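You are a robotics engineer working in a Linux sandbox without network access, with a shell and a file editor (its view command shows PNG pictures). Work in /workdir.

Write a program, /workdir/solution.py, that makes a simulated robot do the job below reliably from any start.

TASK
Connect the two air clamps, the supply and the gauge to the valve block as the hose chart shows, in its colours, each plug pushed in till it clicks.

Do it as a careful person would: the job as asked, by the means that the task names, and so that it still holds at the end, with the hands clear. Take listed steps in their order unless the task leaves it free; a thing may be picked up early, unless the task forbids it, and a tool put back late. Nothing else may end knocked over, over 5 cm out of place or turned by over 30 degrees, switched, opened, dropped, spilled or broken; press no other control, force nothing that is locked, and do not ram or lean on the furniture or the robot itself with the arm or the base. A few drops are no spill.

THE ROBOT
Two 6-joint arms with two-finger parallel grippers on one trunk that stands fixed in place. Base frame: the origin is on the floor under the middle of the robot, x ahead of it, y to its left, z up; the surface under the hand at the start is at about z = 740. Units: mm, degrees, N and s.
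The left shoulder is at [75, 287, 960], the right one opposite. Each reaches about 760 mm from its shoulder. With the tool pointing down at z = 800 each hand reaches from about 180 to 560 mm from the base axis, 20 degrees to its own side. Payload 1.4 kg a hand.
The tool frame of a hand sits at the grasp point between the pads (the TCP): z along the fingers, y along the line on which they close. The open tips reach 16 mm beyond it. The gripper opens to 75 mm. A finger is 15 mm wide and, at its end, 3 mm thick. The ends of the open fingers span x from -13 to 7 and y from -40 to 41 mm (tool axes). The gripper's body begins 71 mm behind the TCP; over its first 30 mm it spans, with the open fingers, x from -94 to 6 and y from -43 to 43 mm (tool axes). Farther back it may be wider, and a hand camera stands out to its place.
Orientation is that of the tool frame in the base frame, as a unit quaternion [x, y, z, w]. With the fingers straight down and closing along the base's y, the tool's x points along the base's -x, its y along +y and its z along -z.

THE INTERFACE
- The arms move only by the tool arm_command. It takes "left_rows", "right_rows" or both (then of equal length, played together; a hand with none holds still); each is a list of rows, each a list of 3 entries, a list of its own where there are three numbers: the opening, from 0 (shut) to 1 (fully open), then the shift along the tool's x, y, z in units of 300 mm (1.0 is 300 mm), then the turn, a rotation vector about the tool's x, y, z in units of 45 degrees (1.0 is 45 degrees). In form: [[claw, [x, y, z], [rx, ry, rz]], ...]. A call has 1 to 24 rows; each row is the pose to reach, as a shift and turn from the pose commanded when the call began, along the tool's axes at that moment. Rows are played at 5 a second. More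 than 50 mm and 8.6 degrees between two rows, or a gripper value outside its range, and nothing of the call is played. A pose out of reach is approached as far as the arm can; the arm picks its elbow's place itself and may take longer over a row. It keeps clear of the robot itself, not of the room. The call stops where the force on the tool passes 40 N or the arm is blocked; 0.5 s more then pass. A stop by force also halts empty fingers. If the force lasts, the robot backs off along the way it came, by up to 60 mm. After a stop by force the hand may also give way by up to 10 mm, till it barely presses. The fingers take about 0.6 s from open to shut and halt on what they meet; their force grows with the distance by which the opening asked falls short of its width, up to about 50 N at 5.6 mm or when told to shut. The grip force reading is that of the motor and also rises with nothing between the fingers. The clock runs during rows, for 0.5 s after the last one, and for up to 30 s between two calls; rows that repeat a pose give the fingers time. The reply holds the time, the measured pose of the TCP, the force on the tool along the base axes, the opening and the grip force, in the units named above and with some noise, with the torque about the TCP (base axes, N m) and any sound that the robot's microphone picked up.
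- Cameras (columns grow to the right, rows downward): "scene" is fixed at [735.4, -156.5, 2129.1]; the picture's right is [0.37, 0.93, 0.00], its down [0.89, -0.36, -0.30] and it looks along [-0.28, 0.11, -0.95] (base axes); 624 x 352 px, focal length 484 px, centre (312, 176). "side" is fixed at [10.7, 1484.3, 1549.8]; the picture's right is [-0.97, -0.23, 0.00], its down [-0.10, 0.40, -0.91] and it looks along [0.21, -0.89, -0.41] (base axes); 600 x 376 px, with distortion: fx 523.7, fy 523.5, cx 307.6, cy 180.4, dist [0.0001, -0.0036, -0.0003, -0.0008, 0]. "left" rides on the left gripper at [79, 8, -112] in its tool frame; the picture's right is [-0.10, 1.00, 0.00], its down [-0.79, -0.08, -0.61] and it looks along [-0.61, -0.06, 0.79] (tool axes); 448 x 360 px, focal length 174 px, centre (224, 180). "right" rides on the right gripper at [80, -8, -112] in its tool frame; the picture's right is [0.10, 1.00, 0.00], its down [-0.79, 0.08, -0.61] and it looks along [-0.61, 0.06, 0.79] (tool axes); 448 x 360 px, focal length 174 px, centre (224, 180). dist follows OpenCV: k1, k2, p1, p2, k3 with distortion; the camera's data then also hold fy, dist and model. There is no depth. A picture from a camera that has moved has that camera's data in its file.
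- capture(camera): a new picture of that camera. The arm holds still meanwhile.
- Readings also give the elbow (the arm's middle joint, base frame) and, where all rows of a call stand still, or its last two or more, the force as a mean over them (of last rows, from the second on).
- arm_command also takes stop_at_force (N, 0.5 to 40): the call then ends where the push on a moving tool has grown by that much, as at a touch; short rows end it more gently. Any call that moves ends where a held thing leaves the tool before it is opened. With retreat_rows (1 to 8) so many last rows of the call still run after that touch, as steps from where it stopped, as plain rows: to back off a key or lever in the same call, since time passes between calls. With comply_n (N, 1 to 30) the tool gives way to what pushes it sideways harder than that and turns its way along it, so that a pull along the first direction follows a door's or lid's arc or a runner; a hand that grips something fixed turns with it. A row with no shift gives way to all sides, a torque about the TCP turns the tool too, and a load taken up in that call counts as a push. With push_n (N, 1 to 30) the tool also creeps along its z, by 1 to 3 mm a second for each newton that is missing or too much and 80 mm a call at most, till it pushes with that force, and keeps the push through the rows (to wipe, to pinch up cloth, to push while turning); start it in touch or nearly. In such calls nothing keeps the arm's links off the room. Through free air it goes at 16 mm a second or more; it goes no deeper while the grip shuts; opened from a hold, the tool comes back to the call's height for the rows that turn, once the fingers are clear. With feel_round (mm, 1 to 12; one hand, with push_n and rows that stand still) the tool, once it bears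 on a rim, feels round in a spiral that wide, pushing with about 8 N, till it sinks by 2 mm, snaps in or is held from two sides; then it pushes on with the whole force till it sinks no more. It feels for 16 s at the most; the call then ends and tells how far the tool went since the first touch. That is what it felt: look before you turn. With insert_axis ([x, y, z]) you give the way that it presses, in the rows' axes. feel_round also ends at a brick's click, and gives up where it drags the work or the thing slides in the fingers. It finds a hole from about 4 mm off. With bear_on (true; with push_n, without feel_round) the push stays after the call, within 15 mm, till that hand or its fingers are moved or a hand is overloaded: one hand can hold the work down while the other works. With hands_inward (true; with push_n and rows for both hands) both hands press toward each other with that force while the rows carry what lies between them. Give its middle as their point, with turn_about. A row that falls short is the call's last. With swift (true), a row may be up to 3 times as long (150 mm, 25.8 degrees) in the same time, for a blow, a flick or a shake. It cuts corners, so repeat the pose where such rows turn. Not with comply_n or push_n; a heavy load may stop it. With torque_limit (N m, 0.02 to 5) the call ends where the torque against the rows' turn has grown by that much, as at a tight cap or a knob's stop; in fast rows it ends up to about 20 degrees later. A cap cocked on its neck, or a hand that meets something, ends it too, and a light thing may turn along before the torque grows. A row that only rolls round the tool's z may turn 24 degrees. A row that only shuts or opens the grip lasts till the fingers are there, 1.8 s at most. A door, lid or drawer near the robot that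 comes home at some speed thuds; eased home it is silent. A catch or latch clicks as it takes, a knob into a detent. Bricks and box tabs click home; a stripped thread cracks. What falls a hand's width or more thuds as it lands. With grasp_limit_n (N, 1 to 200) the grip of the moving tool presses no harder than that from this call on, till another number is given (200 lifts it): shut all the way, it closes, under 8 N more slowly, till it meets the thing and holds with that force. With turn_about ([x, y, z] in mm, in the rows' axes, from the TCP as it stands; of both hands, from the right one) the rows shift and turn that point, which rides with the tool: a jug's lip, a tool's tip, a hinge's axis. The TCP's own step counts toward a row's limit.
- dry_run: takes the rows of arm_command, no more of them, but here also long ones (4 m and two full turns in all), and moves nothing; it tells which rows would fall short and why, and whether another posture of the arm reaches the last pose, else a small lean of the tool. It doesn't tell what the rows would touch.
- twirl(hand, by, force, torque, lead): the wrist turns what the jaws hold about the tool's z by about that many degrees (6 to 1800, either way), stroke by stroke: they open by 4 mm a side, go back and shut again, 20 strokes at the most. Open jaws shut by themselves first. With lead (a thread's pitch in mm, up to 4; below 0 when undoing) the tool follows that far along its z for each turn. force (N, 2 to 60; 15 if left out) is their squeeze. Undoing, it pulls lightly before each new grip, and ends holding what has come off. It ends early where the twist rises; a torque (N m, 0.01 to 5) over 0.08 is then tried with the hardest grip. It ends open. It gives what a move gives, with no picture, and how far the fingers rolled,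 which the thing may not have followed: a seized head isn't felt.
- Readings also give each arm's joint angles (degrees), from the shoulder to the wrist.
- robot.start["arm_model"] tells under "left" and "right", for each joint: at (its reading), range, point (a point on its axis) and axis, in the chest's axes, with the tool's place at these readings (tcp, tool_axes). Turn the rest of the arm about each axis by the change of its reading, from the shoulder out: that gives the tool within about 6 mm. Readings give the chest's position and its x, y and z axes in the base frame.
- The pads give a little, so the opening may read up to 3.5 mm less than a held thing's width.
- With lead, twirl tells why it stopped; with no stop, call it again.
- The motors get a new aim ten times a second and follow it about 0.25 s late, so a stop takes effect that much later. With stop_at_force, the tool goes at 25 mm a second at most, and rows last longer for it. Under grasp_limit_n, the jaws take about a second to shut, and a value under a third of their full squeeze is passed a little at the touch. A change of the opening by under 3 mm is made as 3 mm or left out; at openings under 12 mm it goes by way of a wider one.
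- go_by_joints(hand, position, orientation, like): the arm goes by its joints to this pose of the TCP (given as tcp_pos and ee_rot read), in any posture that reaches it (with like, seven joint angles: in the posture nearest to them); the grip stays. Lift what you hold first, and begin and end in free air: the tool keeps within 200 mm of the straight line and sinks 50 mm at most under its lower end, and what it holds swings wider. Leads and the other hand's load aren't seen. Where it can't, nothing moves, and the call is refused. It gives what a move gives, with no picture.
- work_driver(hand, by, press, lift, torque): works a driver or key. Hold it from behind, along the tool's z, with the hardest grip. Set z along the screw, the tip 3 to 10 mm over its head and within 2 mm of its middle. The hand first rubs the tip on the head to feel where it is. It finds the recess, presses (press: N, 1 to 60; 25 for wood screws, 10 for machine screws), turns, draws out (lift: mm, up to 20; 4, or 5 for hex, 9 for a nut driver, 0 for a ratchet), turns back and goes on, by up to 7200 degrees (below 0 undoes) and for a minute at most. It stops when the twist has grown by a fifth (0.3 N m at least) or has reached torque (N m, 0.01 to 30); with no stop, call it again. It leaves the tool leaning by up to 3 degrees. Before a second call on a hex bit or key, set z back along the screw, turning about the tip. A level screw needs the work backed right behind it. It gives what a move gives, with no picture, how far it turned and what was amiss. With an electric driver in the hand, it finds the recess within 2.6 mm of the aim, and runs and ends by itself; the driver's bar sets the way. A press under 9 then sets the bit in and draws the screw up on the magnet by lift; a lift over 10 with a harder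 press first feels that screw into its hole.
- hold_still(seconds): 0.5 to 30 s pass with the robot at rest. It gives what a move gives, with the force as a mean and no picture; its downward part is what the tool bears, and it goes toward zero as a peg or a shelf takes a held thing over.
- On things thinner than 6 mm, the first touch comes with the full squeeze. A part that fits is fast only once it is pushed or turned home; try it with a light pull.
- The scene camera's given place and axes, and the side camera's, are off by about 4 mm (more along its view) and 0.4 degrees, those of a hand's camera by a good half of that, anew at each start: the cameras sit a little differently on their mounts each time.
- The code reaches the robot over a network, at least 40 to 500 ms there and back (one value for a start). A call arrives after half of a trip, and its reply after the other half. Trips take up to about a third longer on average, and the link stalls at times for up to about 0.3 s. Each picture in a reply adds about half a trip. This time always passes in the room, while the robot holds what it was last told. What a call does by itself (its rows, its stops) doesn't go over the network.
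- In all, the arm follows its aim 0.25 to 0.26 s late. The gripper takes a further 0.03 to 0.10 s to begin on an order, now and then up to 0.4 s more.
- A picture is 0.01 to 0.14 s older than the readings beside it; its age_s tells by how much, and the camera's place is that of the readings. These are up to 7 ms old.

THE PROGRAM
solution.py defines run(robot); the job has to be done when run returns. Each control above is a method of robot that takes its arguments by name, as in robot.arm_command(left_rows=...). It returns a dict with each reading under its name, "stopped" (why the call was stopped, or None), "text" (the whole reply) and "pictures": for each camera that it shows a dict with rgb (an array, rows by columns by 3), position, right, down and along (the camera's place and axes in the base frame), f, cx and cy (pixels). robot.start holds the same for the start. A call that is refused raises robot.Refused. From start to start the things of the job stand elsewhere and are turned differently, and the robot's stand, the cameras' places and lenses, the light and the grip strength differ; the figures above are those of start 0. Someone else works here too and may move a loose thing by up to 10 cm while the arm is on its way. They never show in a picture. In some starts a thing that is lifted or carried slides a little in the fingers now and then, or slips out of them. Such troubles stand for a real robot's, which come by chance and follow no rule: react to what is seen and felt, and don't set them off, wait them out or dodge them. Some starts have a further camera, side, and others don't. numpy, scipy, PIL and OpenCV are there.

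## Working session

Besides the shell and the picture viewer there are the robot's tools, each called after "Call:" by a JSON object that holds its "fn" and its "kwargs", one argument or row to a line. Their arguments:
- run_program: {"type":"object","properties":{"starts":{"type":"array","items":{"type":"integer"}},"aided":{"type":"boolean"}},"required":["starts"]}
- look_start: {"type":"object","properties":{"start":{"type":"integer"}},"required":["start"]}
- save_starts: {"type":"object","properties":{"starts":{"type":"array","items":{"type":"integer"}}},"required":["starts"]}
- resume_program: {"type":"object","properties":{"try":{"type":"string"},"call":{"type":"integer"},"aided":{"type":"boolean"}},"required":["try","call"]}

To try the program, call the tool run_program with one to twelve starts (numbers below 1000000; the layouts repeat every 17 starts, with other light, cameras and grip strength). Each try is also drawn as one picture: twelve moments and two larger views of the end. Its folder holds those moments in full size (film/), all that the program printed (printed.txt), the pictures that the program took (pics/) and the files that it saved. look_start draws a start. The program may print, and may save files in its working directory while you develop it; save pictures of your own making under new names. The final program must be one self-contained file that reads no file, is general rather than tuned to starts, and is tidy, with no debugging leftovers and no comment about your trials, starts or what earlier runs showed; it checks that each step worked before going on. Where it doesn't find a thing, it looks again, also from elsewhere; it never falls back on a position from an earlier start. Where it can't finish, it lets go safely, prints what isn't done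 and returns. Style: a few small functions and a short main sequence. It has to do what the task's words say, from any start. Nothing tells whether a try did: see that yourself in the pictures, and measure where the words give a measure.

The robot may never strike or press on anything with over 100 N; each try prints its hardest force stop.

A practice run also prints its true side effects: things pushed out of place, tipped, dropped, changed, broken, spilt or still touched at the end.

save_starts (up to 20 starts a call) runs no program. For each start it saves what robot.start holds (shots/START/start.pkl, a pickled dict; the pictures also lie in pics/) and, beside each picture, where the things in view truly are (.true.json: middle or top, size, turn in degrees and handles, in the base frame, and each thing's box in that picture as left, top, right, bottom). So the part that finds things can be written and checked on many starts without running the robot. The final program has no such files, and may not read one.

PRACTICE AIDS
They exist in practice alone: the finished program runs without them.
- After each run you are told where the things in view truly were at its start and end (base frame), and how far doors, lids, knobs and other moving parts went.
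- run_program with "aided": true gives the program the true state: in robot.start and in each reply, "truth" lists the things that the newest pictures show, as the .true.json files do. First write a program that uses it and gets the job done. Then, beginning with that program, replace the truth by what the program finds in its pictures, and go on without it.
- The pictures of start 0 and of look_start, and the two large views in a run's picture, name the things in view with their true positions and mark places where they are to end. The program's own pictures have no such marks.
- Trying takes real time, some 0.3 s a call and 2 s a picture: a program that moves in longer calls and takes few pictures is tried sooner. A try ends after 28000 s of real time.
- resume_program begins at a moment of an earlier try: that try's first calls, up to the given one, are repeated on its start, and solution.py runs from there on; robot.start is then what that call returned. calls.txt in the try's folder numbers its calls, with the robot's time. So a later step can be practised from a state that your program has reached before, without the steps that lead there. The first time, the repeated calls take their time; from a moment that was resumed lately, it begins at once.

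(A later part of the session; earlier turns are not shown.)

```bash
cd /workdir && cat src/plan.py
```

```text
def seated(port):
    return Plug(COLOUR[port], PORTS[port] - SLEEVE * AHEAD, np.eye(3), port=port)


def in_bore(views, port):
    """The plug that the views show in this port's bore, or None."""
    guess = replace(seated(port), centre=seated(port).at(-4))
    near = [view for view in views if in_sight(view, guess.at([-25, 0, 12], 0, 4)).all()]
    shown = [sample(cover(view, guess.colour), view.project(guess.at([-6, 0, 6], 0, 4))).mean() for view in near]
    if min(shown, default=0) < 0.6 or any(port in view.ports for view in views):
        return None
    plug = fit_plug(sorted(near, key=lambda view: norm(view.place - guess.centre)), guess, np.array([5, 2, 2, 3, 3]))
    return replace(plug, port=port, mate=seated(OTHER_END[port])) if plug.score > 0.8 else None


def behind(view, plug, others):
    """Whether one of the others shows in the view where this plug does."""
    return any(norm(view.at_height(view.project(other.centre), plug.centre[2]) - plug.centre) < 14 for other in others)


def sightings(views, view, colour, fitted):
    """What may be a loose plug in one view, checked in the others: flat, propped up by its hose, or on top of hoses."""
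    for z, dip in [(REST_Z, 0), (REST_Z + 6, 24), (PORT_Z - 2, 0)]:
        spots = grid(np.arange(-330, 30, 2.5), np.arange(-650, 650, 2.5), [z])
        for guess in find_plugs(view, colour, spots[in_sight(view, spots)], dip):
            if behind(view, guess, fitted):
                continue
            others = [other for other in views if other is not view and in_sight(other, guess.at([-25, 0, 14], 0, 4)).all()]
            sigma = np.array([10, 10, 10, 10, 8] if guess.raised else [4, 4, 1.5, 10, 8])
            plug = fit_plug([view, *others], guess, sigma, (6, 4, 3, 2, 1.5)[not guess.raised:], grounded=not guess.raised)
            if guess.raised:
                sound = plug.raised and plug.score > 0.7 and plug.centre[0] < -25 and others and guess.score > 0.4
            else:
                sound = plug.score > 0.55 and plug.dip > -10 and plug.at(-60)[0] < 10
            if sound:
                plug.score *= guess.score ** 0.5
                yield view, plug


def loose_plugs(views, colour, filled):
    """The plugs of one colour that are not fitted, the surest first."""
    fitted, plugs = [seated(port) for port in filled if COLOUR[port] == colour], []
    seen = [sighting for view in views for sighting in sightings(views, view, colour, fitted)]
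    doubts = [norm(view.place - np.r_[plug.centre[:2], TABLE_Z]) / plug.score ** 4 for view, plug in seen]
    for view, plug in (seen[k] for k in np.argsort(doubts)):
        bodies = np.reshape([other.at(np.arange(-28, 15, 4)) for other in plugs + fitted], (-1, 3))
        if not behind(view, plug, plugs) and all(norm(bodies - plug.centre, axis=1) > 12):
            plugs.append(plug)
    return sorted(plugs, key=lambda plug: -plug.score)


def pair_up(view, ends, complete):
    """The pairs of ends that clearly belong to one hose each."""
    links = link_costs(view, ends) - (28 if complete else 16)
    pairs = [pair for pair in itertools.combinations(range(len(ends)), 2) if links[pair] < 0]
    choices = [(), *zip(pairs), *(two for two in itertools.combinations(pairs, 2) if not set(two[0]) & set(two[1]))]
    costs = np.array([sum(links[pair] for pair in choice) for choice in choices])
    likely = [set(choice) for choice, cost in zip(choices, costs) if cost < costs.min() + 4]
    return [(ends[i], ends[j]) for i, j in set.intersection(*likely)]


def assign_ports(views, colour, filled):
    """The loose plugs of one colour; those whose hose can be followed get their mate and their port."""
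    routes = [ports for c, *ports in CHART if c == colour and not filled.issuperset(ports)]
    ends = [seated(port) for route in routes for port in route if port in filled]
    loose = loose_plugs(views, colour, filled)[:2 * len(routes) + 1 - len(ends)] if routes else []
    ends += loose
    if len(routes) == 1 and len(ends) == 2 and loose:
        hoses = [ends]
    else:
        hoses = pair_up(views[0], ends, len(ends) >= 2 * len(routes)) if loose else []
    fresh = [route for route in routes if filled.isdisjoint(route)]
    middle = np.mean([plug.centre[1] for plug in loose]) if len(loose) > 2 else 0
    for one, other in hoses:
        one.mate, other.mate = other, one
        if one.port is not None and other.port is None:
            other.port = OTHER_END[one.port]
        elif one.port is None and fresh:
            on_left = one.centre[1] + other.centre[1] > 2 * middle
            swap = (other.centre - one.centre) @ (one.axes[:, 1] + other.axes[:, 1]) > 0
            one.port, other.port = fresh.pop(0 if on_left else -1)[::-1 if swap else 1]
    return loose


def stiff_parts(ports):
    """Points along the plugs fitted at these ports."""
    return np.reshape([seated(port).at(np.arange(-28, 15, 7)) for port in ports], (-1, 3))


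def hanging(port):
    """Where the first half of a hose will hang that is fitted at this port and at its other end."""
    across, angles = SPAN[port] / 2, np.linspace(0, np.pi / 2, 30)
    deep = np.sqrt(2 * (HOSE_LENGTH / np.pi) ** 2 - across ** 2)
    return seated(port).at(-FERRULE - deep * np.sin(angles), across * (1 - np.cos(angles)), -12 * angles ** 2)


def laid(plug, x, y, mate_y):
    """The plug at this place on the table, turned outwards the more the wider its hose is spread."""
    yaw = np.sign(y - mate_y) * np.clip(abs(y - mate_y) / 2 - 55, 0, 50)
    return replace(plug, centre=np.array([x, y, REST_Z]), axes=turn(yaw * UP))


def spread(plug):
    """How far a plug lies from the port of its mate, towards its own."""
    return (PORT_Y[OTHER_END[plug.port]] - plug.centre[1]) * np.sign(SPAN[plug.port])


def dragged(plug):
    """Roughly where a plug will lie once its mate is fitted: a narrow hose springs open, a wide one is drawn along."""
    spreads, x, mate_y = [100, 115, 160, 245, 280], max(plug.centre[0], -125), PORT_Y[OTHER_END[plug.port]]
    x = np.interp(spread(plug), spreads, [-35, x, x, x, -100])
    apart = np.interp(spread(plug), spreads, [105, 155, 160, 240, 190])
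    return laid(plug, x, mate_y - np.sign(SPAN[plug.port]) * apart, mate_y)


def off_plug(plug, points, shifts):
    """The points' places along and beside a plug that is shifted so, and where its slanting fingers pass their heights."""
    local = (points - plug.centre - shifts[..., None, :]) @ turn(plug.yaw * UP)
    return local[..., 0], abs(local[..., 1]), -8 - np.tan(np.radians(TILT)) * (points[:, 2] - plug.centre[2])


def cramp(plug, points, room, shifts=np.zeros(3)):
    """How much the points (0 to 1) are in the way of fingers that take this plug and need so much room to each side."""
    along, beside, fingers = off_plug(plug, points, shifts)
    return (np.clip((22 - abs(along - fingers)) / 10, 0, 1) * np.clip((room - beside) / 12, 0, 1)).max(-1, initial=0)


def trapped(plug, port):
    """Whether a plug lies within the loop of the hose at that port, and would have to wind round it to get out."""
    here, home = (np.array([plug.centre[1], PORT_Y[plug.port]]) - PORT_Y[port]) / SPAN[port]
    return 0 < here < 1 and not 0 < home < 1


def burden(plug, above, shifts=np.zeros(3)):
    """How badly a plug is buried under what is above: points of fitted plugs, points of raised hoses, new loops."""
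    if plug.raised:
        return np.zeros(shifts.shape[:-1])
    stiff, hoses, loops = above
    caught = plug.port is not None and any(trapped(plug, port) for port in loops)
    return cramp(plug, stiff, 44, shifts) + cramp(plug, hoses, 32, shifts) + 1.5 * caught


def second_burden(plug, above):
    """How badly a plug will be buried, or pushed forward under the ports, if its mate is fitted first."""
    later = burden(dragged(plug), above, np.outer([-14, 0, 14], LEFT)).mean()
    return later + 0.4 * burden(plug, above) + np.clip((145 - spread(plug)) / 60, 0, 3)


class Scene:
    """What one survey shows: loose plugs, plugs lodged in a bore that have not clicked, and raised hoses."""

    def __init__(self, views, latched, missed):
        self.lodged = [plug for port in range(len(PORTS)) if port not in latched and (plug := in_bore(views, port))]
        filled = latched | {plug.port for plug in self.lodged}
        self.views, self.filled, self.missed = views, filled, missed
        colours = sorted(set(COLOUR.values()))
        self.covers = [np.max([cover(view, colour) for colour in colours], axis=0) for view in views]
        self.plugs = [plug for colour in colours for plug in assign_ports(views, colour, filled)]
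        halves = [trace_half(views[0], cover(views[0], COLOUR[port]), seated(port), beam=100)[0][0] for port in filled]
        self.hoses = np.concatenate([stiff_parts(filled), *halves])

    def above(self, ports=frozenset()):
        """The fitted plugs, the raised hoses and the new loops once these ports are filled as well."""
        filled = self.filled | ports
        return (stiff_parts(filled), np.concatenate([self.hoses, *map(hanging, ports)]),
                [port for port in ports if OTHER_END[port] in filled])

    def effort(self, plug, along=0):
        """How hard it is to take a plug so far along its axis: what hangs above, what lies beside it, earlier misses."""
        misses = sum(norm(spot - plug.at(along)) < 12 for spot in self.missed)
        if plug.raised:
            return 0.7 * misses
        feet = plug.at(*grid(np.arange(-14, 7, 3) + along, [-16, -14, -12, 12, 14, 16], [-3]).T)
        slants = [abs((view.place - plug.centre) @ plug.axes[:, 1]) / (view.place[2] - TABLE_Z)
                  + norm(view.place - plug.centre) / 500 - 3 * in_sight(view, feet).mean() for view in self.views]
        k = np.argmin(slants)
        beside = np.mean(sample(self.covers[k], self.views[k].project(feet)) > 0.5)
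        pinned = (norm(self.hoses - plug.at(along - 8), axis=1) < 18).any()
        return burden(plug, self.above(), along * plug.axes[:, 0]) + beside + 1.5 * pinned + 0.7 * misses

    def trouble(self, plug, above):
        """How hard it will be to fit a plug's hose, begun at the better end, under what is above."""
        if plug.port is None or plug.mate.port in self.filled:
            return burden(plug, above)
        return min(burden(one, above) + second_burden(other, above) for one, other in ((plug, plug.mate), (plug.mate, plug))
                   if STAGE[one.port] <= STAGE[other.port])

    def harm(self, plug, coming):
        """By how much filling these ports adds to a plug's trouble."""
        return self.trouble(plug, self.above(coming)) - self.trouble(plug, self.above())

    def cost(self, plug):
        """How hard it is to fit this plug next, and its mate afterwards."""
        return self.effort(plug) + (0 if plug.mate.port in self.filled else second_burden(plug.mate, self.above()))

    def way_out(self, plug, along=0):
        """The shift that takes fingers and plug from under the raised hoses and the ports, best towards its own port."""
        shifts = grid(np.arange(-75, 46, 5), np.arange(-48, 49, 3), [0])
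        ahead, beside, fingers = off_plug(plug, self.hoses, shifts)
        fingers = fingers + along
        room = np.minimum(np.hypot(np.maximum(abs(ahead - fingers) - 9, 0), np.maximum(beside - 5, 0)) - 17,
                          np.hypot(ahead - np.clip(ahead, fingers, NOSE), beside) - 16).min(1, initial=0)
        homeward = 0 if plug.port is None else np.sign(PORT_Y[plug.port] - plug.centre[1])
        return shifts[np.argmin(norm(shifts, axis=1) - 0.3 * homeward * shifts[:, 1] - 4 * room
                                + 4 * np.maximum(plug.at(NOSE)[0] + shifts[:, 0] + 30, 0))]

    def moves(self, plug, coming):
        """Places to lay a plug down before the coming ports are filled, each with what that gains, the best first."""
        own, start = 0 if plug.port is None else SPAN[plug.port], plug.centre[1]
        sooner = coming.union(*STAGES[:STAGE.get(plug.port, 0)])
        above = self.above(sooner - self.filled - {plug.port, OTHER_END.get(plug.port)})
        others = np.reshape([other.at(np.arange(-25, 30, 10)) for other in self.plugs if other is not plug], (-1, 3))
        trouble, moves = self.trouble(plug, above), []
        for x, y in grid([-110, -80], start + np.r_[-150:-23:6, 24:151:6]):
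            spot = laid(plug, x, y, plug.mate.centre[1] if own else y)
            along, beside, _ = off_plug(spot, others, np.zeros(3))
            cost = (self.trouble(spot, above) + cramp(spot, self.hoses, 36) + abs(y - start) / 600 + (x < -100) / 10
                    + 2 * (np.clip((34 - beside) / 10, 0, 1) * (abs(along) < 38)).max(initial=0)
                    + 0.45 * sum(min(y, start) < PORT_Y[port] < max(y, start) for port in self.filled))
            if own:
                apart = (plug.mate.centre[1] - y) * np.sign(own)
                cost += abs(apart - np.clip(apart, 150 if plug.mate.port in self.filled else 60, 215)) / 30
                cost += max(-np.sign(PORT_Y[plug.port]) * y, 0) / 150
            moves.append((trouble - cost, spot))
        return sorted(moves, key=lambda move: -move[0])
```

```bash
cd /workdir && cat src/job.py
```

```text
def park(arm):
    arm.move((np.array([230, arm.sign * 400, 980]) - np.r_[arm.row.state[:2], 0], tool_axes(0, 0)))


def find_row(arm):
    """Looks for the row of ports, then at it from several sides to learn the arm's errors. Tells whether it found it."""
    lookouts = ((330, 60, 900, 40), (360, 160, 900, 35), (340, -20, 880, 40), (400, 60, 920, 30), (320, 110, 930, 35),
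                (380, 20, 880, 35), (390, 120, 880, 35))
    for x, y, z, tilt in lookouts:
        arm.move((np.array([x, arm.sign * y, z]) - np.r_[arm.row.state[:2], 0], tool_axes(0, tilt)))
        arm.look()
        if arm.oriented:
            for x, y, z, yaw, tilt in ((-80, 70, 830, 0, 35), (-90, 180, 830, 25, 25), (-110, 330, 850, -25, 30)):
                arm.move((np.array([x, arm.sign * y, z]), tool_axes(arm.sign * yaw, tilt)))
                arm.look()
            break
    park(arm)
    return arm.oriented


def survey(arm, again, missed):
    """A far view and two near ones of this arm's side, from elsewhere when it looks again."""
    views, shift = [], np.array([[0, 0], [-25, -65], [15, 65]][again % 3])
    for x, y, z in ((-200, 150, 950), (-80, 320, 860), (-80, 110, 860)):
        place = np.r_[(shift + [x, y]) * [1, arm.sign], z]
        arm.move((place, tool_axes(0, 0)))
        if arm.angles[3] > WRIST_BEND:
            arm.move((place - 12 * AHEAD, tool_axes(0, 10)))
        views.append(arm.look())
    return Scene(views, arm.row.filled, missed)


def grasp_pose(plug, along=0, tilt=TILT):
    """The fingertips beside the back of the sleeve, or so far along the plug's axis from there."""
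    R = tool_axes(plug.yaw, tilt)
    pinch = plug.at(along - 8) + along / 8 * UP
    return np.r_[pinch[:2], max(pinch[2] - 2, REST_Z)] - 11.5 * R[:, 2], R


def clears_units(p, R):
    """Whether the gripper's body stays before the units or over them."""
    x, y, z = (p + grid([-94], [-43, 0, 43], [-71]) @ R.T).T
    return all((x < 12) | (z > np.where(abs(y) > 300, 885, 856)))


def lean_for(arm, plug, along=0, tilts=(TILT, TILT + 8, TILT - 8, 10, 0, 45)):
    """The first of these tilts at which the hand gets at a plug, or None."""
    for tilt in tilts:
        p, R = grasp_pose(plug, along, tilt)
        margins = [-20, 0, 56], [-12, 0, -3], [8, -12 * arm.sign, -6]
        if clears_units(p, R) and arm.reaches(*((p + margin, R) for margin in margins)):
            return tilt


def port_tilts(arm, port):
    """The tool's tilts for pushing a plug into a port, the best first. A steeper one spares a stretched arm some way."""
    stretched = not arm.reaches((seated(port).at(50) + GRIP, tool_axes(0, TILT)))
    return (TILT + 8, TILT) if stretched else (TILT, TILT + 8, TILT - 8)


def find_again(view, plug):
    """Corrects a plug's pose by a close view. Tells whether it still lies there."""
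    spots = plug.at(*grid(np.arange(-15, 16, 1.5), np.arange(-7.5, 8, 1.5)).T)
    near = [other for other in find_plugs(view, plug.colour, spots, plug.dip) if other.axes[:, 0] @ plug.axes[:, 0] > 0.9]
    sigma = np.array([3, 3, 4 if plug.raised else 1.2, 4, 5])
    fits = [fit_plug([view], guess, sigma, (5, 3, 2, 1.5, 1.5), grounded=not plug.raised) for guess in near[:1] + [plug]]
    found = max(fits, key=lambda fit: fit.score)
    if found.score < 0.5 and not near:
        return False
    plug.centre = found.centre + 0.5 * ((plug.centre - found.centre) @ found.axes[:, 0]) * found.axes[:, 0]
    plug.axes = found.axes
    return True


def steer(arm, p, R, lean, weights):
    """Aims beyond a pose to get the hand there against hoses and friction, as long as that helps. Returns that lean."""
    worst = 20
    for _ in range(3):
        miss = (p - arm.pose()[0]) * weights
        if not 3 < norm(miss) < worst or norm(lean + miss) > 24:
            break
        arm.glide([p + lean, p + lean + miss, p + lean + miss], (2, 7), R, (0.7, 0.2))
        lean, worst = lean + miss, 0.85 * norm(miss)
    return lean


def straddle(arm, p, R, above, aside):
    """Comes down aside with shut fingers, slides over the plug, which nudges raised hoses away, opens and goes down."""
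    low = p + 0.42 * above
    arm.glide([p + above, p + above + aside, low + aside, low], (3, 4, 6) if aside.any() else (0, 4, 0), R, (0.8, 0.6))
    arm.gap = OPEN_GAP
    arm.glide([low, low], [9], R, (0.7, 0.1))
    lean = steer(arm, low, R, np.zeros(3), [1, 1, 0.5])
    arm.glide([low + lean, p + lean, p + lean], (8, 3), R, (0.7, 0.3))
    return steer(arm, p, R, lean, [0.7, 0.6, 1])


def pick(arm, scene, plug, along, tilt):
    """Takes a plug, presses it flat on the table if its hose props it up, and draws it out from under what is above.

    Tells whether the fingers hold something of the right width.
    """
    p, R = grasp_pose(plug, along, tilt)
    above, arm.gap = turn(plug.yaw * UP) @ [-13, 0, 54], SHUT_GAP
    arm.move((np.r_[(p + above)[:2], 860], R), (p + above + 8 * UP, R))
    arm.wobble(p + above, R)
    if not find_again(arm.look(), plug):
        return False
    (p, R), out = grasp_pose(plug, along, tilt), 0 * UP if plug.raised else scene.way_out(plug, along)
    lean = straddle(arm, p, R, above, out * (cramp(plug, scene.hoses, 25, along * plug.axes[:, 0]) > 0.1))
    if any(abs((arm.pose()[0] - p) @ turn(plug.yaw * UP)) > [8, 12, 7]):
        return False
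    flat = np.r_[p[:2], REST_Z - 11.5 * R[2, 2]]
    if along == 0 and p[2] > flat[2] + 1.5 and not plug.raised:
        arm.grip(LIGHT_GAP)
        arm.glide([p + lean, flat + lean, flat + lean], (8, 3), R)
        steer(arm, flat, R, lean, [0, 0, 1])
        p = flat
    arm.grip(SHUT_GAP)
    thinnest = 11.5 if along == 0 else 3.2
    return thinnest < arm.width < 15.5 and arm.move((p + out + 6 * UP, R), stride=12) and arm.width > thinnest


def carry(arm, goal, height, axes):
    """Lifts the held plug so high and brings the hand down on the goal."""
    p, R = arm.pose()
    way = (np.r_[p[:2], max(height, p[2])], R), (np.r_[min(goal[0], -85), goal[1], height], axes), (goal, axes)
    for k in range(len(way)):
        if arm.move(*way[k:], stride=20):
            break


def passes_fitted(arm, y):
    low, high = sorted((arm.pose()[0][1], y))
    return any(low - 25 < PORT_Y[port] < high + 25 for port in arm.row.filled)


def let_go(arm):
    arm.grip(OPEN_GAP)
    p, R = arm.pose()
    clear = p - 45 * R[:, 2]
    clear[0] = max(clear[0], min(p[0], -145))
    arm.move((clear, R), (np.r_[clear[:2], 870], R))


def held_plug(view, colour, tilt):
    """A plug that was taken at this tilt, in the tool's frame, if it still sits well enough to be pushed in."""
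    p, R = view.tool
    axes = R @ tool_axes(0, tilt).T
    guess = Plug(colour, p + 11.5 * R[:, 2] + 8 * axes[:, 0], axes)
    plug = max((fit_plug([view], guess, np.array([4, 3.5, 1.5, 8, 1.5]), start=start) for start in (0, 7, -7)),
               key=lambda plug: plug.score)
    slid = (plug.centre - guess.centre) @ plug.axes[:, 0]
    if view.gap < 11 or plug.score < 0.3 or not -7 < slid < 12 or norm(turn_of(plug.axes @ axes.T)) > 14:
        return None
    return Plug(colour, (plug.centre - p) @ R, R.T @ plug.axes)


def before(arm, port):
    """The place of the plug's nose from which the hand's camera sees the bore over it, between the fingers."""
    return PORTS[port] + [-24, 3 * arm.sign, -7]


def line_up(arm, port, tilt):
    """Brings the held plug level before the port. Returns its nose in the tool's frame and the tool's axes, or None."""
    R = tool_axes(0, tilt)
    nose = (NOSE * AHEAD - GRIP) @ R
    for aside in (0, 0, 4, -4):
        goal = before(arm, port) + aside * LEFT
        arm.wobble(goal + [-11, 0, 4.5] - R @ nose, R)
        arm.creep(nose, goal)
        view = arm.look()
        held = held_plug(view, COLOUR[port], tilt)
        if held is None:
            return None
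        nose, level = held.at(NOSE), turn(AHEAD * -np.degrees(np.arcsin(held.axes[1, 2]))) @ held.axes.T
        if norm(turn_of(level @ R.T)) > 4:
            R = level
        elif port in view.ports or len(view.ports) > 2:
            break
    return nose, R


def touch(arm, nose, mouth):
    """Creeps ahead till the nose meets the port, and returns its place, or None if something holds it back before.

    A nose that is late is farther back on the camera's line of sight than it seemed, hence higher, so the way sinks.
    """
    def creep(depth, rise):
        arm.creep(nose, mouth + [depth, 0, rise])
        p, R = arm.pose()
        return p + R @ nose - mouth - [depth, 0, rise]

    creep(-13, -3)
    if not any(norm(creep(-5 + k, -0.3) * [0.5, 1, 1]) < 2.2 + k for k in range(3)):
        return None
    for depth, rise in ((9, -1), (16, -3.5), (23, -6)):
        x, y, z = creep(depth, rise) + [depth, 0, rise]
        if x < depth - 2:
            break
    return mouth + [x, y, max(z, -0.42 * x - 1)]


def press(arm, place, R, force):
    """Pushes the plug ahead with this force and eases off. Returns how far the hand has gone from the place."""
    ramp = np.linspace(0, force, 2 + force // 4)[1:]
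    forces = np.r_[1, 2, ramp, [force] * 3, ramp[-2::-1], 0]
    offsets = arm.dither(len(forces), 0.45)
    offsets[:2] = 0
    arm.strain([place + 4 * AHEAD] * len(forces), R, offsets, forces)
    return arm.pose()[0] - place


def holds(arm, R, force):
    """Pulls at the plug with this force and withdraws the hand. Tells whether the bore held it back."""
    start, rows = arm.pose()[0], np.arange(11)
    way, forces = np.outer(np.interp(rows, [5, 10], [0, 30]), AHEAD), np.interp(rows, [0, 3, 5, 8], [0, force, force, 0])
    through = arm.strain(start - way, R, arm.dither(len(rows), 0.6), -forces)
    return through and arm.width > 11 and arm.pose()[0][0] > start[0] - 14


def push_home(arm, port, R):
    """Pushes a plug that is in its bore until it clicks, with a fresh grip for each push. Tells whether it is latched."""
    for force in (35, 35, 37):
        press(arm, arm.pose()[0], R, force)
        if arm.clicked:
            return True
        arm.grip(OPEN_GAP - 3)
        R = tool_axes(0, port_tilts(arm, port)[0])
        arm.wobble(seated(port).at(-6, 0, -3) + GRIP, R)
        arm.grip(SHUT_GAP)
        if arm.width < 11:
            return False
    return holds(arm, R, 12)


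def insert(arm, port, tilt):
    """Feels for the bore with the held plug and pushes it home. Tells whether it is latched."""
    for aside, up in ((0, 0.8), (0, 2.3), (2.2, 1.5), (-2.2, 1.5), (0, 4), (0, -1.5)):
        lined = line_up(arm, port, tilt) if arm.width > 11 else None
        place = touch(arm, lined[0], PORTS[port] + [0, aside, up]) if lined else None
        if place is None:
            break
        (nose, R), arm.clicked = lined, False
        went = press(arm, place - R @ nose, R, 13)
        entered = 1.5 < went[0] < 13 and norm(went[1:]) < 6
        if arm.clicked or (entered or holds(arm, R, 1)) and push_home(arm, port, R):
            return True
    return False


def bring(arm, scene, plug, R):
    """Carries the held plug to the place before its port, over the hoses that are fitted."""
    waiting = Plug(plug.colour, before(arm, plug.port) - (NOSE + 11) * AHEAD + 4 * UP, np.eye(3))
    goal = waiting.centre + GRIP + scene.way_out(waiting)
    over = passes_fitted(arm, goal[1])
    if over and plug.mate.port not in scene.filled and plug.yaw * np.sign(plug.centre[1] - goal[1]) > 20:
        arm.move((arm.pose()[0] + 5 * UP, R))
    carry(arm, goal, goal[2] + 42 * over, R)


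def first_in_reach(arm, moves):
    return next((spot for _, spot in moves[:30] if lean_for(arm, spot, tilts=[TILT])), None)


def lay_down(arm, spot, along, tilt):
    goal, R = grasp_pose(spot, along, tilt)
    carry(arm, goal - 2 * UP, 832 if passes_fitted(arm, goal[1]) else goal[2] + 25, R)


def connect(arm, scene, plug, tilt):
    """Takes a plug to its port and pushes it home, or else lays it down nearby."""
    R, arm.clicked = tool_axes(0, tilt), False
    if pick(arm, scene, plug, 0, tilt):
        if plug not in scene.lodged:
            bring(arm, scene, plug, R)
        if plug in scene.lodged and push_home(arm, plug.port, R) or insert(arm, plug.port, tilt):
            arm.row.filled.add(plug.port)
        elif arm.width > 11:
            plug.centre = np.array([-80, PORT_Y[plug.port], REST_Z])
            arm.move((plug.centre + GRIP + 42 * UP, R), stride=15)
            lay_down(arm, first_in_reach(arm, scene.moves(plug, set())) or plug, 0, tilt)
    else:
        scene.missed.append(plug.at(0))
    let_go(arm)


def shift(arm, scene, plug, moves):
    """Makes the first of the moves that the arm reaches, taking the plug wherever it is easiest to get at."""
    ways = sorted((0, -20, -42, -64), key=lambda along: scene.effort(plug, along) - along / 120)
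    along, tilt = next(((along, tilt) for along in ways if (tilt := lean_for(arm, plug, along)) is not None), (0, None))
    spot = first_in_reach(arm, moves)
    if spot and tilt is not None and pick(arm, scene, plug, along, tilt):
        lay_down(arm, spot, along, tilt)
    else:
        scene.missed.append(plug.at(along))
    let_go(arm)


def reseat(arm, scene, ports):
    """Pushes home a plug that is lodged in one of these ports. Tells whether there is one."""
    plug = next((plug for plug in scene.lodged if plug.port in ports), None)
    if plug:
        connect(arm, scene, plug, port_tilts(arm, plug.port)[0])
    return plug is not None


def within_reach(arm, plug):
    return any(lean_for(arm, plug, along) is not None for along in (0, -42))


def step(arm, scene, ports, shifts):
    """Fits a plug to one of these ports, or first moves what would make trouble. Tells whether it found work."""
    plugs = sorted((plug for plug in scene.plugs if plug.port in ports), key=scene.cost)
    plug = next((plug for plug in plugs if within_reach(arm, plug)), None)
    if plug is None:
        return False
    tilt, ends = lean_for(arm, plug, tilts=port_tilts(arm, plug.port)), (plug, plug.mate)
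    coming = ports & {plug.port, plug.mate.port}
    stuck = tilt is None or scene.effort(plug) > 2.3 + 0.7 * shifts[plug.port]
    movers = [plug] if stuck else [other for other in scene.plugs if (
        plug.mate.port not in scene.filled if other in ends else scene.harm(other, coming) > 0.4)]
    moves = {other: scene.moves(other, coming) for other in movers if within_reach(arm, other)}
    gains = {other: moves[other][0][0] - scene.effort(other) for other in moves}
    mover = max(gains, key=gains.get, default=None)
    if stuck or mover and gains[mover] > 0.35 + 0.1 * shifts[plug.port] ** 2:
        shift(arm, scene, mover, moves[mover])
        shifts[plug.port] += 1
    else:
        connect(arm, scene, plug, tilt)
    return True


def untangle(arm, scene, ports):
    """Draws the outermost plug whose hose could not be followed farther out. Tells whether there is one."""
    strays = [plug for plug in scene.plugs if plug.port is None and plug.colour in map(COLOUR.get, ports)]
    for plug in sorted(strays, key=lambda plug: scene.effort(plug) - arm.sign * plug.centre[1] / 50):
        if within_reach(arm, plug):
            outwards = [move for move in scene.moves(plug, set()) if arm.sign * (move[1].centre - plug.centre)[1] > 50]
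            shift(arm, scene, plug, outwards)
            return True
    return False


def serve(arm, ports, missed, shifts):
    """Fills these ports stage by stage as far as this arm can. Tells whether any was empty."""
    again, idle = 0, 0
    for count in range(STEPS):
        scene = survey(arm, again, missed)
        empty = ports - arm.row.filled
        if not empty or idle > 3:
            return count > 0
        due = empty if idle > 2 else empty & STAGES[min(map(STAGE.get, empty))]
        busy = reseat(arm, scene, empty) or step(arm, scene, due, shifts) or idle == 2 and untangle(arm, scene, due)
        idle = 0 if busy else idle + 1
        again = again + 1 if empty.isdisjoint(arm.row.filled) else 0
    return True


def work(left, right):
    """Each arm fills its half of the row, then both help where they reach, till a last look finds all ports filled."""
    row, missed, shifts = left.row, [], np.zeros(len(PORTS))
    serve(right, STAGES[0], missed, shifts)
    park(right)
    for k, arm in enumerate([left, right] * ROUNDS):
        mine = (arm.sign * PORT_Y > 0) | (k > 1) & (arm.sign * (PORT_Y + row.state[1]) > -80)
        busy = serve(arm, set(np.nonzero(mine)[0].tolist()), missed, shifts)
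        park(arm)
        if not busy and len(row.filled) == len(PORTS):
            return


def run(robot):
    row = Row()
    arms = [Arm(robot, side, row) for side in ("left", "right")]
    try:
        park(arms[1])
        if all([find_row(arm) for arm in arms]):
            work(*arms)
    except robot.Refused as refusal:
        print("Stopped by a refused call:", refusal)
        for arm in arms:
            let_go(arm)
    for port in sorted(set(range(len(PORTS))) - row.filled):
        print(f"Not done: no {COLOUR[port]} plug has clicked into {PORT_NAMES[port]}.")
```

```bash
cd /workdir && cat src/dbg.py && cat src/sab.py && cat src/r1.py && cat ed.py && cat mk.sh && cat sm.py && cat t13.py && cat lib.py && ls
```

```text
import pickle as _pk, time as _tm, sys as _sys, traceback as _tb
np.set_printoptions(suppress=True,precision=1,linewidth=170,floatmode='fixed',sign=' ')
LOG=[];EV=[];TAG=[''];TRUTH=[None];CALLS=[0];ARMS={}
class _Counting:
    def __init__(s,r): s._r=r;s.start=r.start;s.Refused=r.Refused
    def __getattr__(s,n):
        f=getattr(s._r,n)
        def g(**k):
            r=f(**k);CALLS[0]+=1
            x=[l for l in r['text'].split('\n') if 'out of reach' in l or not l.startswith(('left','right','clock','chest','stops so','taken'))] if n!='dry_run' else []
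            if x: P('   !',[y.replace('; the commanded pose is now the measured one','').replace('stopped in ','')[:130] for y in x])
            return r
        return g
_F=open('dbg.txt','w');_print=print
def print(*a,**k): _print(*a,file=_F,flush=True)
def P(*a): print(f'[{CALLS[0]}]',*a)
def _look(self):
    r=self.robot.capture(camera=self.side);picture=r['pictures'][self.side];TRUTH[0]=r.get('truth')
    v=self.register(picture)
    LOG.append(dict(pic=dict(picture,rgb=cv2.imencode('.png',picture['rgb'])[1]),side=self.side,place=v.place,axes=v.axes,tool=v.tool,gap=v.gap,seen=v.ports,angles=self.angles,reading=self.reading,state=self.row.state.copy(),cov=self.row.cov.copy(),filled=set(self.row.filled),tag=_sys._getframe(1).f_code.co_name,truth=TRUTH[0],call=CALLS[0]))
    v.n=len(LOG)-1
    return v
Arm.look=_look
_init=Arm.__init__
def _i(self,*a): _init(self,*a);ARMS[self.side]=self
Arm.__init__=_i
SNAP={}
def snap():
    a=ARMS['left'];SNAP[CALLS[0]]=dict(state=a.row.state.copy(),cov=a.row.cov.copy(),filled=set(a.row.filled),arms={k:dict(aim=x.aim,gap=x.gap,looked=x.looked,oriented=x.oriented) for k,x in ARMS.items()})
def dump():
    _pk.dump(LOG,open('log.pkl','wb'));_pk.dump(SNAP,open('snap.pkl','wb'))
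def rel(a):
    p,R=a.pose();k=abs(PORT_Y-p[1]).argmin();return f'{p-[0,PORT_Y[k],PORT_Z] if TAG[0]=="insert" else p} {turn_of(R@tool_axes(0,TILT).T)} w{a.width} t{a.reply["clock"]:.0f}'
def wrap(name,after,owner=None,before=None):
    f=getattr(owner,name) if owner else globals()[name]
    def g(*a,**k):
        if not owner and name in('pick','insert','survey','carry','let_go'): TAG[0]=name;snap()
        if before: before(*a,**k)
        r=f(*a,**k);after(r,*a,**k);return r
    setattr(owner,name,g) if owner else globals().__setitem__(name,g)
def ps(p): return f'{p.colour} {p.centre[:2].round().astype(int)} y{p.yaw:.0f} d{p.dip:.0f} s{p.score:.2f}'+(f' RAISED{p.centre[2]:.0f}' if p.raised else '')
LIMIT=[1400]
def _sv(r,arm,again,missed):
    if arm.reply['clock']>LIMIT[0]: raise TimeoutError
    P('SURVEY',arm.side,'pic',len(LOG)-3,sorted(arm.row.filled),f't{arm.reply["clock"]:.0f}')
    for p in r.lodged: P('LODGED',p.port,p.centre-seated(p.port).centre,p.score)
    for p in sorted(r.plugs,key=lambda p:-p.centre[1]):
        if arm.sign*p.centre[1]>-160: print('       ',ps(p),'->',p.port,f'e{r.effort(p):.2f}','' if p.port is None else f'c{r.cost(p):.2f}')
wrap('survey',_sv)
wrap('connect',lambda *a:None,before=lambda arm,sc,p,t:P('CONNECT',ps(p),'->',p.port,'tilt',round(t)))
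wrap('shift',lambda *a:None,before=lambda arm,sc,p,a:P('SHIFT',ps(p),'to',a and a[0][1].centre[:2].round().astype(int),a and round(a[0][1].yaw)))
wrap('find_again',lambda r,v,p:P('   again',ps(p) if r else None,'pic',len(LOG)-1))
wrap('pick',lambda r,arm,sc,p,*a:P('  pick',a,r,rel(arm)))
wrap('straddle',lambda r,arm,p,R,ab,a:P('   aside',a,'lean',r) if a.any() or r.any() else 0)
wrap('way_out',lambda r,sc,p,al=0:r.any() and P('   out' if p.centre[2]<775 else '   lane',r),Scene)
wrap('carry',lambda r,arm,g,h,R:P('  carry',g,round(h),'err',arm.pose()[0]-g,'w',arm.width))
wrap('let_go',lambda r,arm:None)
def _hp(r,v,c,t):
    T=tool_axes(0,TILT);P('  held',None if r is None else f'{T@r.centre} {turn_of(T@r.axes)}','w',v.gap,'ports',LOG[-1]['seen'],'pic',len(LOG)-1)
wrap('held_plug',_hp)
NOSE_T=[np.zeros(3)]
def _n(arm):
    p,R=arm.pose();n=p+R@NOSE_T[0];k=abs(PORT_Y-n[1]).argmin();return f'{n-PORTS[k]} {turn_of(R@tool_axes(0,TILT).T)}'
def _cr(r,arm,tip,goal):
    NOSE_T[0]=tip;p,R=arm.pose()
    if goal[0]>0: P('   touch',_n(arm),'prev',*EV[-2:])
    EV.append(p+R@tip-goal)
wrap('creep',_cr,Arm)
def _st(r,arm,p,R,s,f=0):
    if TAG[0]!='insert' or np.ndim(f)==0: P('   wob',len(p),arm.pose()[0]-p[-1],'F',np.array(arm.reply[arm.side+'_wrist_force']))
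    else: P(f'   push {f[abs(f).argmax()]:.0f}',_n(arm))
wrap('strain',_st,Arm)
wrap('holds',lambda r,arm,R,f:P('   holds',f,r))
wrap('lay_down',lambda r,arm,s,al,t:TAG[0]=='carry' and P('  laid',ps(s)))
wrap('insert',lambda r,arm,port,t:P(' insert',port,r))
_lc=link_costs
def link_costs(v,pl):
    r=_lc(v,pl);print('      links',pl[0].colour,[f'P{p.port}' if p.port is not None else int(p.centre[1]) for p in pl],r[np.triu_indices(len(pl),1)]);return r
_run=run
def run(robot):
    print('wall',_tm.strftime('%H:%M:%S'))
    try: main(_Counting(robot))
    except Exception: _tb.print_exc(file=_F)
    dump()
    _print('FILLED',len(ARMS['left'].row.filled))
    print('FILLED',sorted(ARMS['left'].row.filled),'cpu',round(_tm.process_time()),'wall',_tm.strftime('%H:%M:%S'))
main=_run
def restore(robot,run,call):
    S=_pk.load(open(__import__('glob').glob(f'/workdir/runs/{run}*/snap.pkl')[0],'rb'))[call];CALLS[0]=call
    row=Row();row.state,row.cov,row.filled=S['state'],S['cov'],S['filled']
    arms=[Arm(robot,s,row) for s in('left','right')] if 'left_joint angles' in robot.start else None
    for a in arms:
        a.__dict__.update(S['arms'][a.side])
    return arms
def truth_of(arm,colour,origin,port):
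    r=arm.robot.capture(camera=arm.side);m=np.r_[origin,0]+PORTS[port]
    t=min((t for t in r['truth'] if t['name']==colour+' hose plug'),key=lambda t:norm(np.array(t['centre'])-m))
    LOG.append(dict(pic=r['pictures'][arm.side]))
    return f"TRUE nose {np.array(t['centre'])+[26,0,0]-m} yaw {t['yaw']+90} tilt {t['tilt']} pic {len(LOG)-1}"

LIMIT[0]=2000
RNG=[None];DONE=set();_ph=push_home;_lu=line_up
def _dice(arm,kind,port,p):
    if RNG[0] is None: RNG[0]=np.random.default_rng(int(abs(arm.row.state[:3]).sum()*1000))
    if (kind,port) in DONE: return False
    DONE.add((kind,port));hit=RNG[0].random()<p
    if hit: P('SABOTAGE',kind,port)
    return hit
def push_home(arm,port,R):
    if _dice(arm,'lodge',port,0.13):
        let_go(arm);arm.grip(SHUT_GAP);return False
    r=_ph(arm,port,R)
    if r and _dice(arm,'deaf',port,0.05):
        let_go(arm);arm.grip(SHUT_GAP);arm.clicked=False;return False
    return r
def line_up(arm,port,tilt):
    r=_lu(arm,port,tilt)
    return None if _dice(arm,'lay',port,0.13) else r

def main(robot):
    arms=restore(robot,'049',449);LIMIT[0]=robot.start['clock']+130
    serve(arms[1],set(range(6,12)),[],np.zeros(12))
def sub(f,a,b):
    s=open(f'/workdir/src/{f}.py').read();assert s.count(a)==1,(f,a,s.count(a));open(f'/workdir/src/{f}.py','w').write(s.replace(a,b))
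#!/bin/bash
cd /workdir; cat $(for f in "$@"; do echo src/$f.py; done) > solution.py; python3 -m py_compile solution.py
import sys,re,glob
d=glob.glob(f'runs/{sys.argv[1]}' if 'start' in sys.argv[1] else f'runs/{sys.argv[1]}*')[0];f=(glob.glob(d+'/dbg.txt')+[d+'/printed.txt'])[0];out=''
for l in open(f):
    l=l.rstrip();m=re.match(r'\[(\d+)\]\s*(.*)',l)
    if not m:
        if l.startswith(('FILLED','Not done','Traceback','Stopped')) or 'Error' in l: out+='\n'+l
        continue
    n,t=m.groups();t=re.sub(r'\[\s+','[',re.sub(r'\s+',' ',t)).replace('np.float64','')
    if t.startswith('SURVEY'): w=t.split();out+=f'\n[{n}] {w[1][0].upper()} p{w[3]} {w[-1]} '
    elif t.startswith(('CONNECT','SHIFT')): out+=t.replace('CONNECT','C').replace('SHIFT','S')+' '
    elif t.startswith('aside'): out+='a(%s,%s) '%tuple(str(round(float(x))) for x in re.findall(r'-?\d+(?:\.\d)?',t)[:2])
    elif t.startswith('lane'): out+='LANE(%s,%s) '%tuple(str(round(float(x))) for x in re.findall(r'-?\d+(?:\.\d)?',t)[:2])
    elif t.startswith(('SABOTAGE','LODGED','holds','laid')): out+='<'+t[:44]+'> '
    elif t.startswith('again None'): out+='LOST '
    elif t.startswith('pick'):
        a=re.match(r'pick \((-?\d+), \(?(-?\d+)',t);out+=f"pick{a.group(1) if a.group(1)!='0' else ''}{'+' if 'True' in t else 'FAIL'} "
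    elif t.startswith('held'): out+='h0 ' if 'None' in t else 'h%.0f '%float(re.findall(r'-?\d+\.\d',t)[4]) if 0 else ('hNone ' if 'None' in t else 'h ')
    elif t.startswith('touch'): out+='t(%s,%s,%s) '%tuple(re.findall(r'-?\d+\.\d',t)[:3])
    elif t.startswith('push'): out+='%sN:%s '%(t.split()[1],re.findall(r'-?\d+\.\d',t)[0])
    elif t.startswith('insert'): out+='OK' if 'True' in t else 'NO'
    elif t.startswith('!'):
        for k,v in (('snap','*'),('pop','POP '),('thud','THUD '),('passed its limit','F40 '),('out of reach','o'),('left the','SLIP '),('leave','SLIP ')):
            if k in t: out+=v
out=re.sub(r' d-?\d s',' s',out).replace(' tilt 30','').replace('a(0,0) ','').replace('pick+ h t','t')
if len(sys.argv)>2: out=re.sub(r't\([^)]*\) 13N:[\d.]+ \*35N:[\d.]+ OK','OK',out)
print(out)
from lib import *
import time
g=load('core','plug','plan');globals().update({k:g[k] for k in g if not k.startswith('__')})
L=logs(sys.argv[1])
ks=list(map(int,sys.argv[2:])) or [i for i in range(len(L)-2) if all(l.get('tag')=='survey' for l in L[i:i+3]) and L[i]['tool'][0][2]>920]
for k in ks:
    V=[vw(g,l) for l in L[k:k+3]];fill=set(L[k+2]['filled']);sg=1 if L[k]['side']=='left' else -1
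    sc=Scene(V,fill,[]);print('--',k,sorted(fill),' '.join(f'{p.colour[0]}({p.centre[0]:.0f},{p.centre[1]:.0f},{p.yaw:.0f})>{p.port}'+(f':{sc.cost(p):.1f}' if p.port is not None and sg*PORT_Y[p.port]>0 else '') for p in sorted(sc.plugs,key=lambda p:-p.centre[1]) if sg*p.centre[1]>-150))
    empty={p for p in range(12) if sg*PORT_Y[p]>0}-fill
    if not empty: continue
    due=empty&STAGES[min(map(STAGE.get,empty))]
    mine=[p for p in sc.plugs if p.port in due]
    if not mine: continue
    plug=min(mine,key=sc.cost);coming={plug.port,plug.mate.port}&due;H={o:sc.harm(o,coming) for o in sc.plugs if o not in(plug,plug.mate)}
    movers=[o for o,h in H.items() if h>.4]+[e for e in (plug,plug.mate) if plug.mate.port not in fill]
    print('     next',plug.port,f'e{sc.effort(plug):.2f} out',sc.way_out(plug)[:2],' | '.join(f'{o.colour[0]}{o.centre[1]:.0f} h{H.get(o,0):.1f} g{(m:=sc.moves(o,coming)[0])[0]-sc.effort(o):.2f}>({m[1].centre[0]:.0f},{m[1].centre[1]:.0f},{m[1].yaw:.0f})' for o in movers))
import pickle,sys,glob,numpy as np,cv2
from mont import mont
def load(*parts):
    g={}
    exec('\n'.join(open(f'/workdir/src/{p}.py').read() for p in parts),g);return g
def logs(run):
    L=pickle.load(open(sorted(glob.glob(f'/workdir/runs/{run}/log.pkl' if 'start' in run else f'/workdir/runs/{run}*/log.pkl'))[0],'rb'))
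    for l in L:
        if l['pic']['rgb'].ndim<3: l['pic']['rgb']=cv2.imdecode(l['pic']['rgb'],1)
    return L
np.set_printoptions(suppress=True,precision=1,linewidth=170)
def vw(g,l):
    v=g['View'](l['pic']);v.place,v.axes,v.tool,v.gap,v.ports=l['place'],l['axes'],l['tool'],l['gap'],l['seen'];return v
def rowof(g,l):
    r=g['Row']();r.state=l['state'].copy();r.cov=l['cov'].copy();r.filled=set(l['filled']);return r
def bgr(l,Z=1,gamma=.8):
    im=(255*(l['pic']['rgb'][...,::-1]/255.)**gamma).astype(np.uint8)
    return cv2.resize(im,None,fx=Z,fy=Z,interpolation=cv2.INTER_CUBIC)
def up(im): return np.ascontiguousarray(im[::-1,::-1])
def dots(im,v,P,Z,col=(0,255,0),r=1):
    for q in (v.project(np.reshape(P,(-1,3)))+.5)*Z: cv2.circle(im,tuple(np.clip(q,-9999,9999).round().astype(int).tolist()),r,col,-1)
def crop(im,v,c,Z,half=(30,30)):
    u=((v.project(c)+.5)*Z).round().astype(int)
    return cv2.getRectSubPix(im,(int(2*half[0]*Z),int(2*half[1]*Z)),(float(u[0]),float(u[1])))
__pycache__
ba.py
dev.py
ed.py
head0.py
held.pkl
kin.py
lib.py
load.log
lod.pkl
mk.sh
mont.py
o1.txt
o2.txt
pics
plan_old.py
runs
shots
sm.py
solution.py
src
src_v0
src_v1
src_v2
src_v3
src_v4
src_v5
src_v6
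src_v7
start0
t1.py
t10.py
t11.py
t12.py
t13.py
t14.py
t15.py
t16.py
t17.py
t18.py
t19.py
t2.py
t20.py
t21.py
t22.py
t23.py
t24.py
t3.py
t4.py
t5.py
t6.py
t7.py
t8.py
t9.py
t_det.py
t_reach.py
v.png
v0.png
v1.png
v2.png
```

```bash
cd /workdir && cp -r src src_v8; ls -d */ | head -100; nproc; free -g
```

```text
__pycache__/
pics/
runs/
shots/
src/
src_v0/
src_v1/
src_v2/
src_v3/
src_v4/
src_v5/
src_v6/
src_v7/
src_v8/
start0/
2
               total        used        free      shared  buff/cache   available
Mem:               3           0           3           0           0           3
Swap:              0           0           0
```

```bash
cd /workdir && python3 sm.py 056_start34 x | cut -c1-260; python3 t13.py 056_start34 63
```

```text
[25] R p8 t33 S white [-49 -229] y-11 s0.95 to [-110 -253] 0 pick+ <laid white [-110 -253] y0 s0.95> 
[52] R p12 t68 S red [-35 3] y-12 s0.76 to [-80 -21] 0 pick+ <laid red [-80 -21] y0 s0.76> 
[77] R p16 t103 C red [-64 -84] y10 s0.84 -> 10 t(0.4,-0.4,-0.4) 13N:7.7 <SABOTAGE lodge 10> NO
[111] R p21 t159 <LODGED 10 [-5.1 1.0 -0.3] 0.9636363636363636> C red [-19 -241] y-2 s0.96 RAISED785 -> 10 pick+ *
[129] R p25 t190 
[136] L p28 t204 C blue [-77 161] y-2 s0.89 -> 5 pick+ h <SABOTAGE lay 5> NO<laid blue [-80 70] y-36 s0.89> 
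[166] L p33 t248 C blue [-80 69] y-20 s0.91 -> 5 OK
[199] L p38 t302 C blue [-44 208] y23 s0.85 -> 1 OK
[229] L p43 t351 C red [-119 121] y4 s0.91 -> 2 t(1.7,0.5,-0.4) 13N:7.4 *35N:16.4 <SABOTAGE deaf 2> NO
[263] L p48 t407 <LODGED 2 [0.5 0.9 0.6] 0.9459459459459459> C red [-13 199] y1 s0.95 RAISED786 -> 2 pick+ POP <holds 12 False> h OK
[304] L p53 t486 C red [-92 19] y-39 s0.86 -> 4 a(-10,-6) pick+ h <SABOTAGE lay 4> NO<laid red [-110 0] y-44 s0.86> 
[332] L p58 t536 C red [-94 4] y-45 s0.77 -> 4 a(-15,-12) OK
[361] L p63 t592 C yellow [-128 387] y106 d10 s0.78 -> 3 pick+ h h OK
[398] L p69 t661 
[404] L p72 t670 C yellow [9 268] y29 s0.58 -> 0 tilt 38 a(-65,21) pickFAIL 
[422] L p76 t700 S yellow [9 268] y31 s0.76 to [-80 292] 36 LOST pick-42FAIL 
[439] L p80 t719 
[445] L p83 t728 C yellow [9 267] y29 s0.45 -> 0 tilt 38 a(-65,21) pickFAIL 
[463] L p87 t758 S yellow [9 268] y32 s0.73 to [-80 292] 36 a(-65,21) pick-20FAIL 
[484] L p91 t788 
[490] L p94 t797 C yellow [8 266] y27 s0.36 -> 0 tilt 38 a(-65,21) pickFAIL 
[509] R p98 t830 C red [-72 -24] y40 s0.85 -> 6 F40 OK
[539] R p103 t884 C blue [-91 -150] y33 s0.89 -> 9 pick+ h <SABOTAGE lay 9> NO<laid blue [-80 -174] y0 s0.89> 
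[569] R p108 t929 C blue [-110 -84] y12 s0.93 -> 7 t(3.2,-0.1,-0.6) 13N:6.3 35N:12.7 *35N:18.5 OK
[605] R p113 t991 C blue [-62 -185] y-20 s0.91 -> 9 OK
[634] R p118 t1041 C white [-103 -255] y-1 s0.96 -> 8 OK
[665] R p123 t1093 C white [-92 -291] y-44 s0.95 -> 11 pick+ h h t(4.5,0.4,-0.3) 13N:5.8 -1N:-23.2 <holds 1 False> h h t(4.0,0.5,0.0) 13N:6.8 <SABOTAGE lodge 11> NO
[710] R p131 t1176 S white [-16 -250] y-13 s0.78 to [-80 -280] -30 a(-40,-12) pick-20FAIL 
[731] R p135 t1206 C white [-15 -249] y-14 s0.68 -> 11 a(-45,-15) pickFAIL 
[749] R p139 t1234 C white [-15 -250] y-13 s0.68 -> 11 a(-45,-15) pickFAIL 
[767] R p143 t1264 S white [-16 -250] y-13 s0.69 to [-80 -274] -27 a(-35,-12) pick-42+ <laid white [-80 -274] y-27 s0.69> 
[795] R p147 t1312 C white [-83 -278] y-36 s0.96 -> 11 OK
[825] R p152 t1365 
[832] L p155 t1376 
[838] L p158 t1384 S yellow [10 268] y30 s0.47 to [-80 292] 36 LOST pick-64FAIL 
[855] L p162 t1402 S yellow [9 268] y32 s0.76 to [-80 292] 36 a(-65,21) pick-20FAIL 
[876] L p166 t1432 
[882] L p169 t1440 C yellow [9 267] y30 s0.38 -> 0 tilt 38 a(-65,21) pickFAIL 
[900] L p173 t1469 S yellow [9 268] y33 s0.75 to [-80 292] 36 LOST pick-42FAIL 
[917] L p177 t1488 
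[923] L p180 t1496 C yellow [9 266] y28 s0.34 -> 0 tilt 38 a(-65,21) pickFAIL 
[941] L p184 t1526 S yellow [9 268] y32 s0.76 to [-80 292] 36 a(-65,21) pick-64FAIL 
[962] L p188 t1555 
[968] L p191 t1563 C yellow [6 264] y34 s0.53 -> 0 a(-60,18) pickFAIL 
[986] L p195 t1592 S yellow [5 265] y35 s0.76 to [-80 289] 34 a(-60,18) pick-20FAIL 
[1006] L p199 t1620 C yellow [0 256] y35 s0.27 -> 0 a(-55,18) pickFAIL 
[1023] L p203 t1646 S yellow [2 260] y33 s0.62 to [-80 284] 32 a(-55,18) pick-64FAIL 
[1045] L p207 t1678 C yellow [-10 222] y15 d12 s0.69 -> 0 a(-50,33) pickFAIL 
[1062] L p211 t1703 C yellow [-18 223] y17 s0.47 -> 0 a(-40,36) pickFAIL 
[1080] R p215 t1732 
[1087] L p218 t1742 C yellow [-20 222] y16 s0.43 -> 0 a(-35,36) pickFAIL 
[1104] L p222 t1768 C yellow [-22 218] y17 d14 s0.41 -> 0 a(-35,36) pickFAIL 
[1121] L p226 t1794 C yellow [-23 220] y16 d11 s0.72 -> 0 a(-35,36) pickFAIL 
[1138] L p230 t1819 C yellow [-24 223] y17 s0.49 -> 0 a(-35,36) pickFAIL 
[1155] L p234 t1845 C yellow [-27 219] y18 d13 s0.48 -> 0 a(-30,36) pickFAIL 
[1172] L p238 t1871 C yellow [-29 222] y17 d12 s0.74 -> 0 a(-30,36) pickFAIL 
[1189] L p242 t1897 C yellow [-31 223] y18 d11 s0.57 -> 0 a(-25,33) pickFAIL 
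[1206] L p246 t1923 C yellow [-34 221] y19 d15 s0.41 -> 0 a(-25,33) pickFAIL 
[1223] L p250 t1949 C yellow [-33 222] y19 d13 s0.73 -> 0 a(-25,36) pickFAIL 
[1240] L p254 t1975 C yellow [-33 223] y20 d11 s0.61 -> 0 a(-25,33) pickFAIL 
Traceback (most recent call last):
TimeoutError
FILLED [1, 2, 3, 4, 5, 6, 7, 8, 9, 10, 11] cpu 168 wall 20:58:07
-- 63 [1, 2, 4, 5, 10] y(-128,387,106)>3:0.0 y(-205,375,102)>0:4.0 r(-72,-26,35)>6 b(-143,-102,32)>7
     next 3 e0.00 out [0 0] y387 h0.0 g-0.12>(-80,315,0) | y375 h0.0 g-0.12>(-80,447,0)
```

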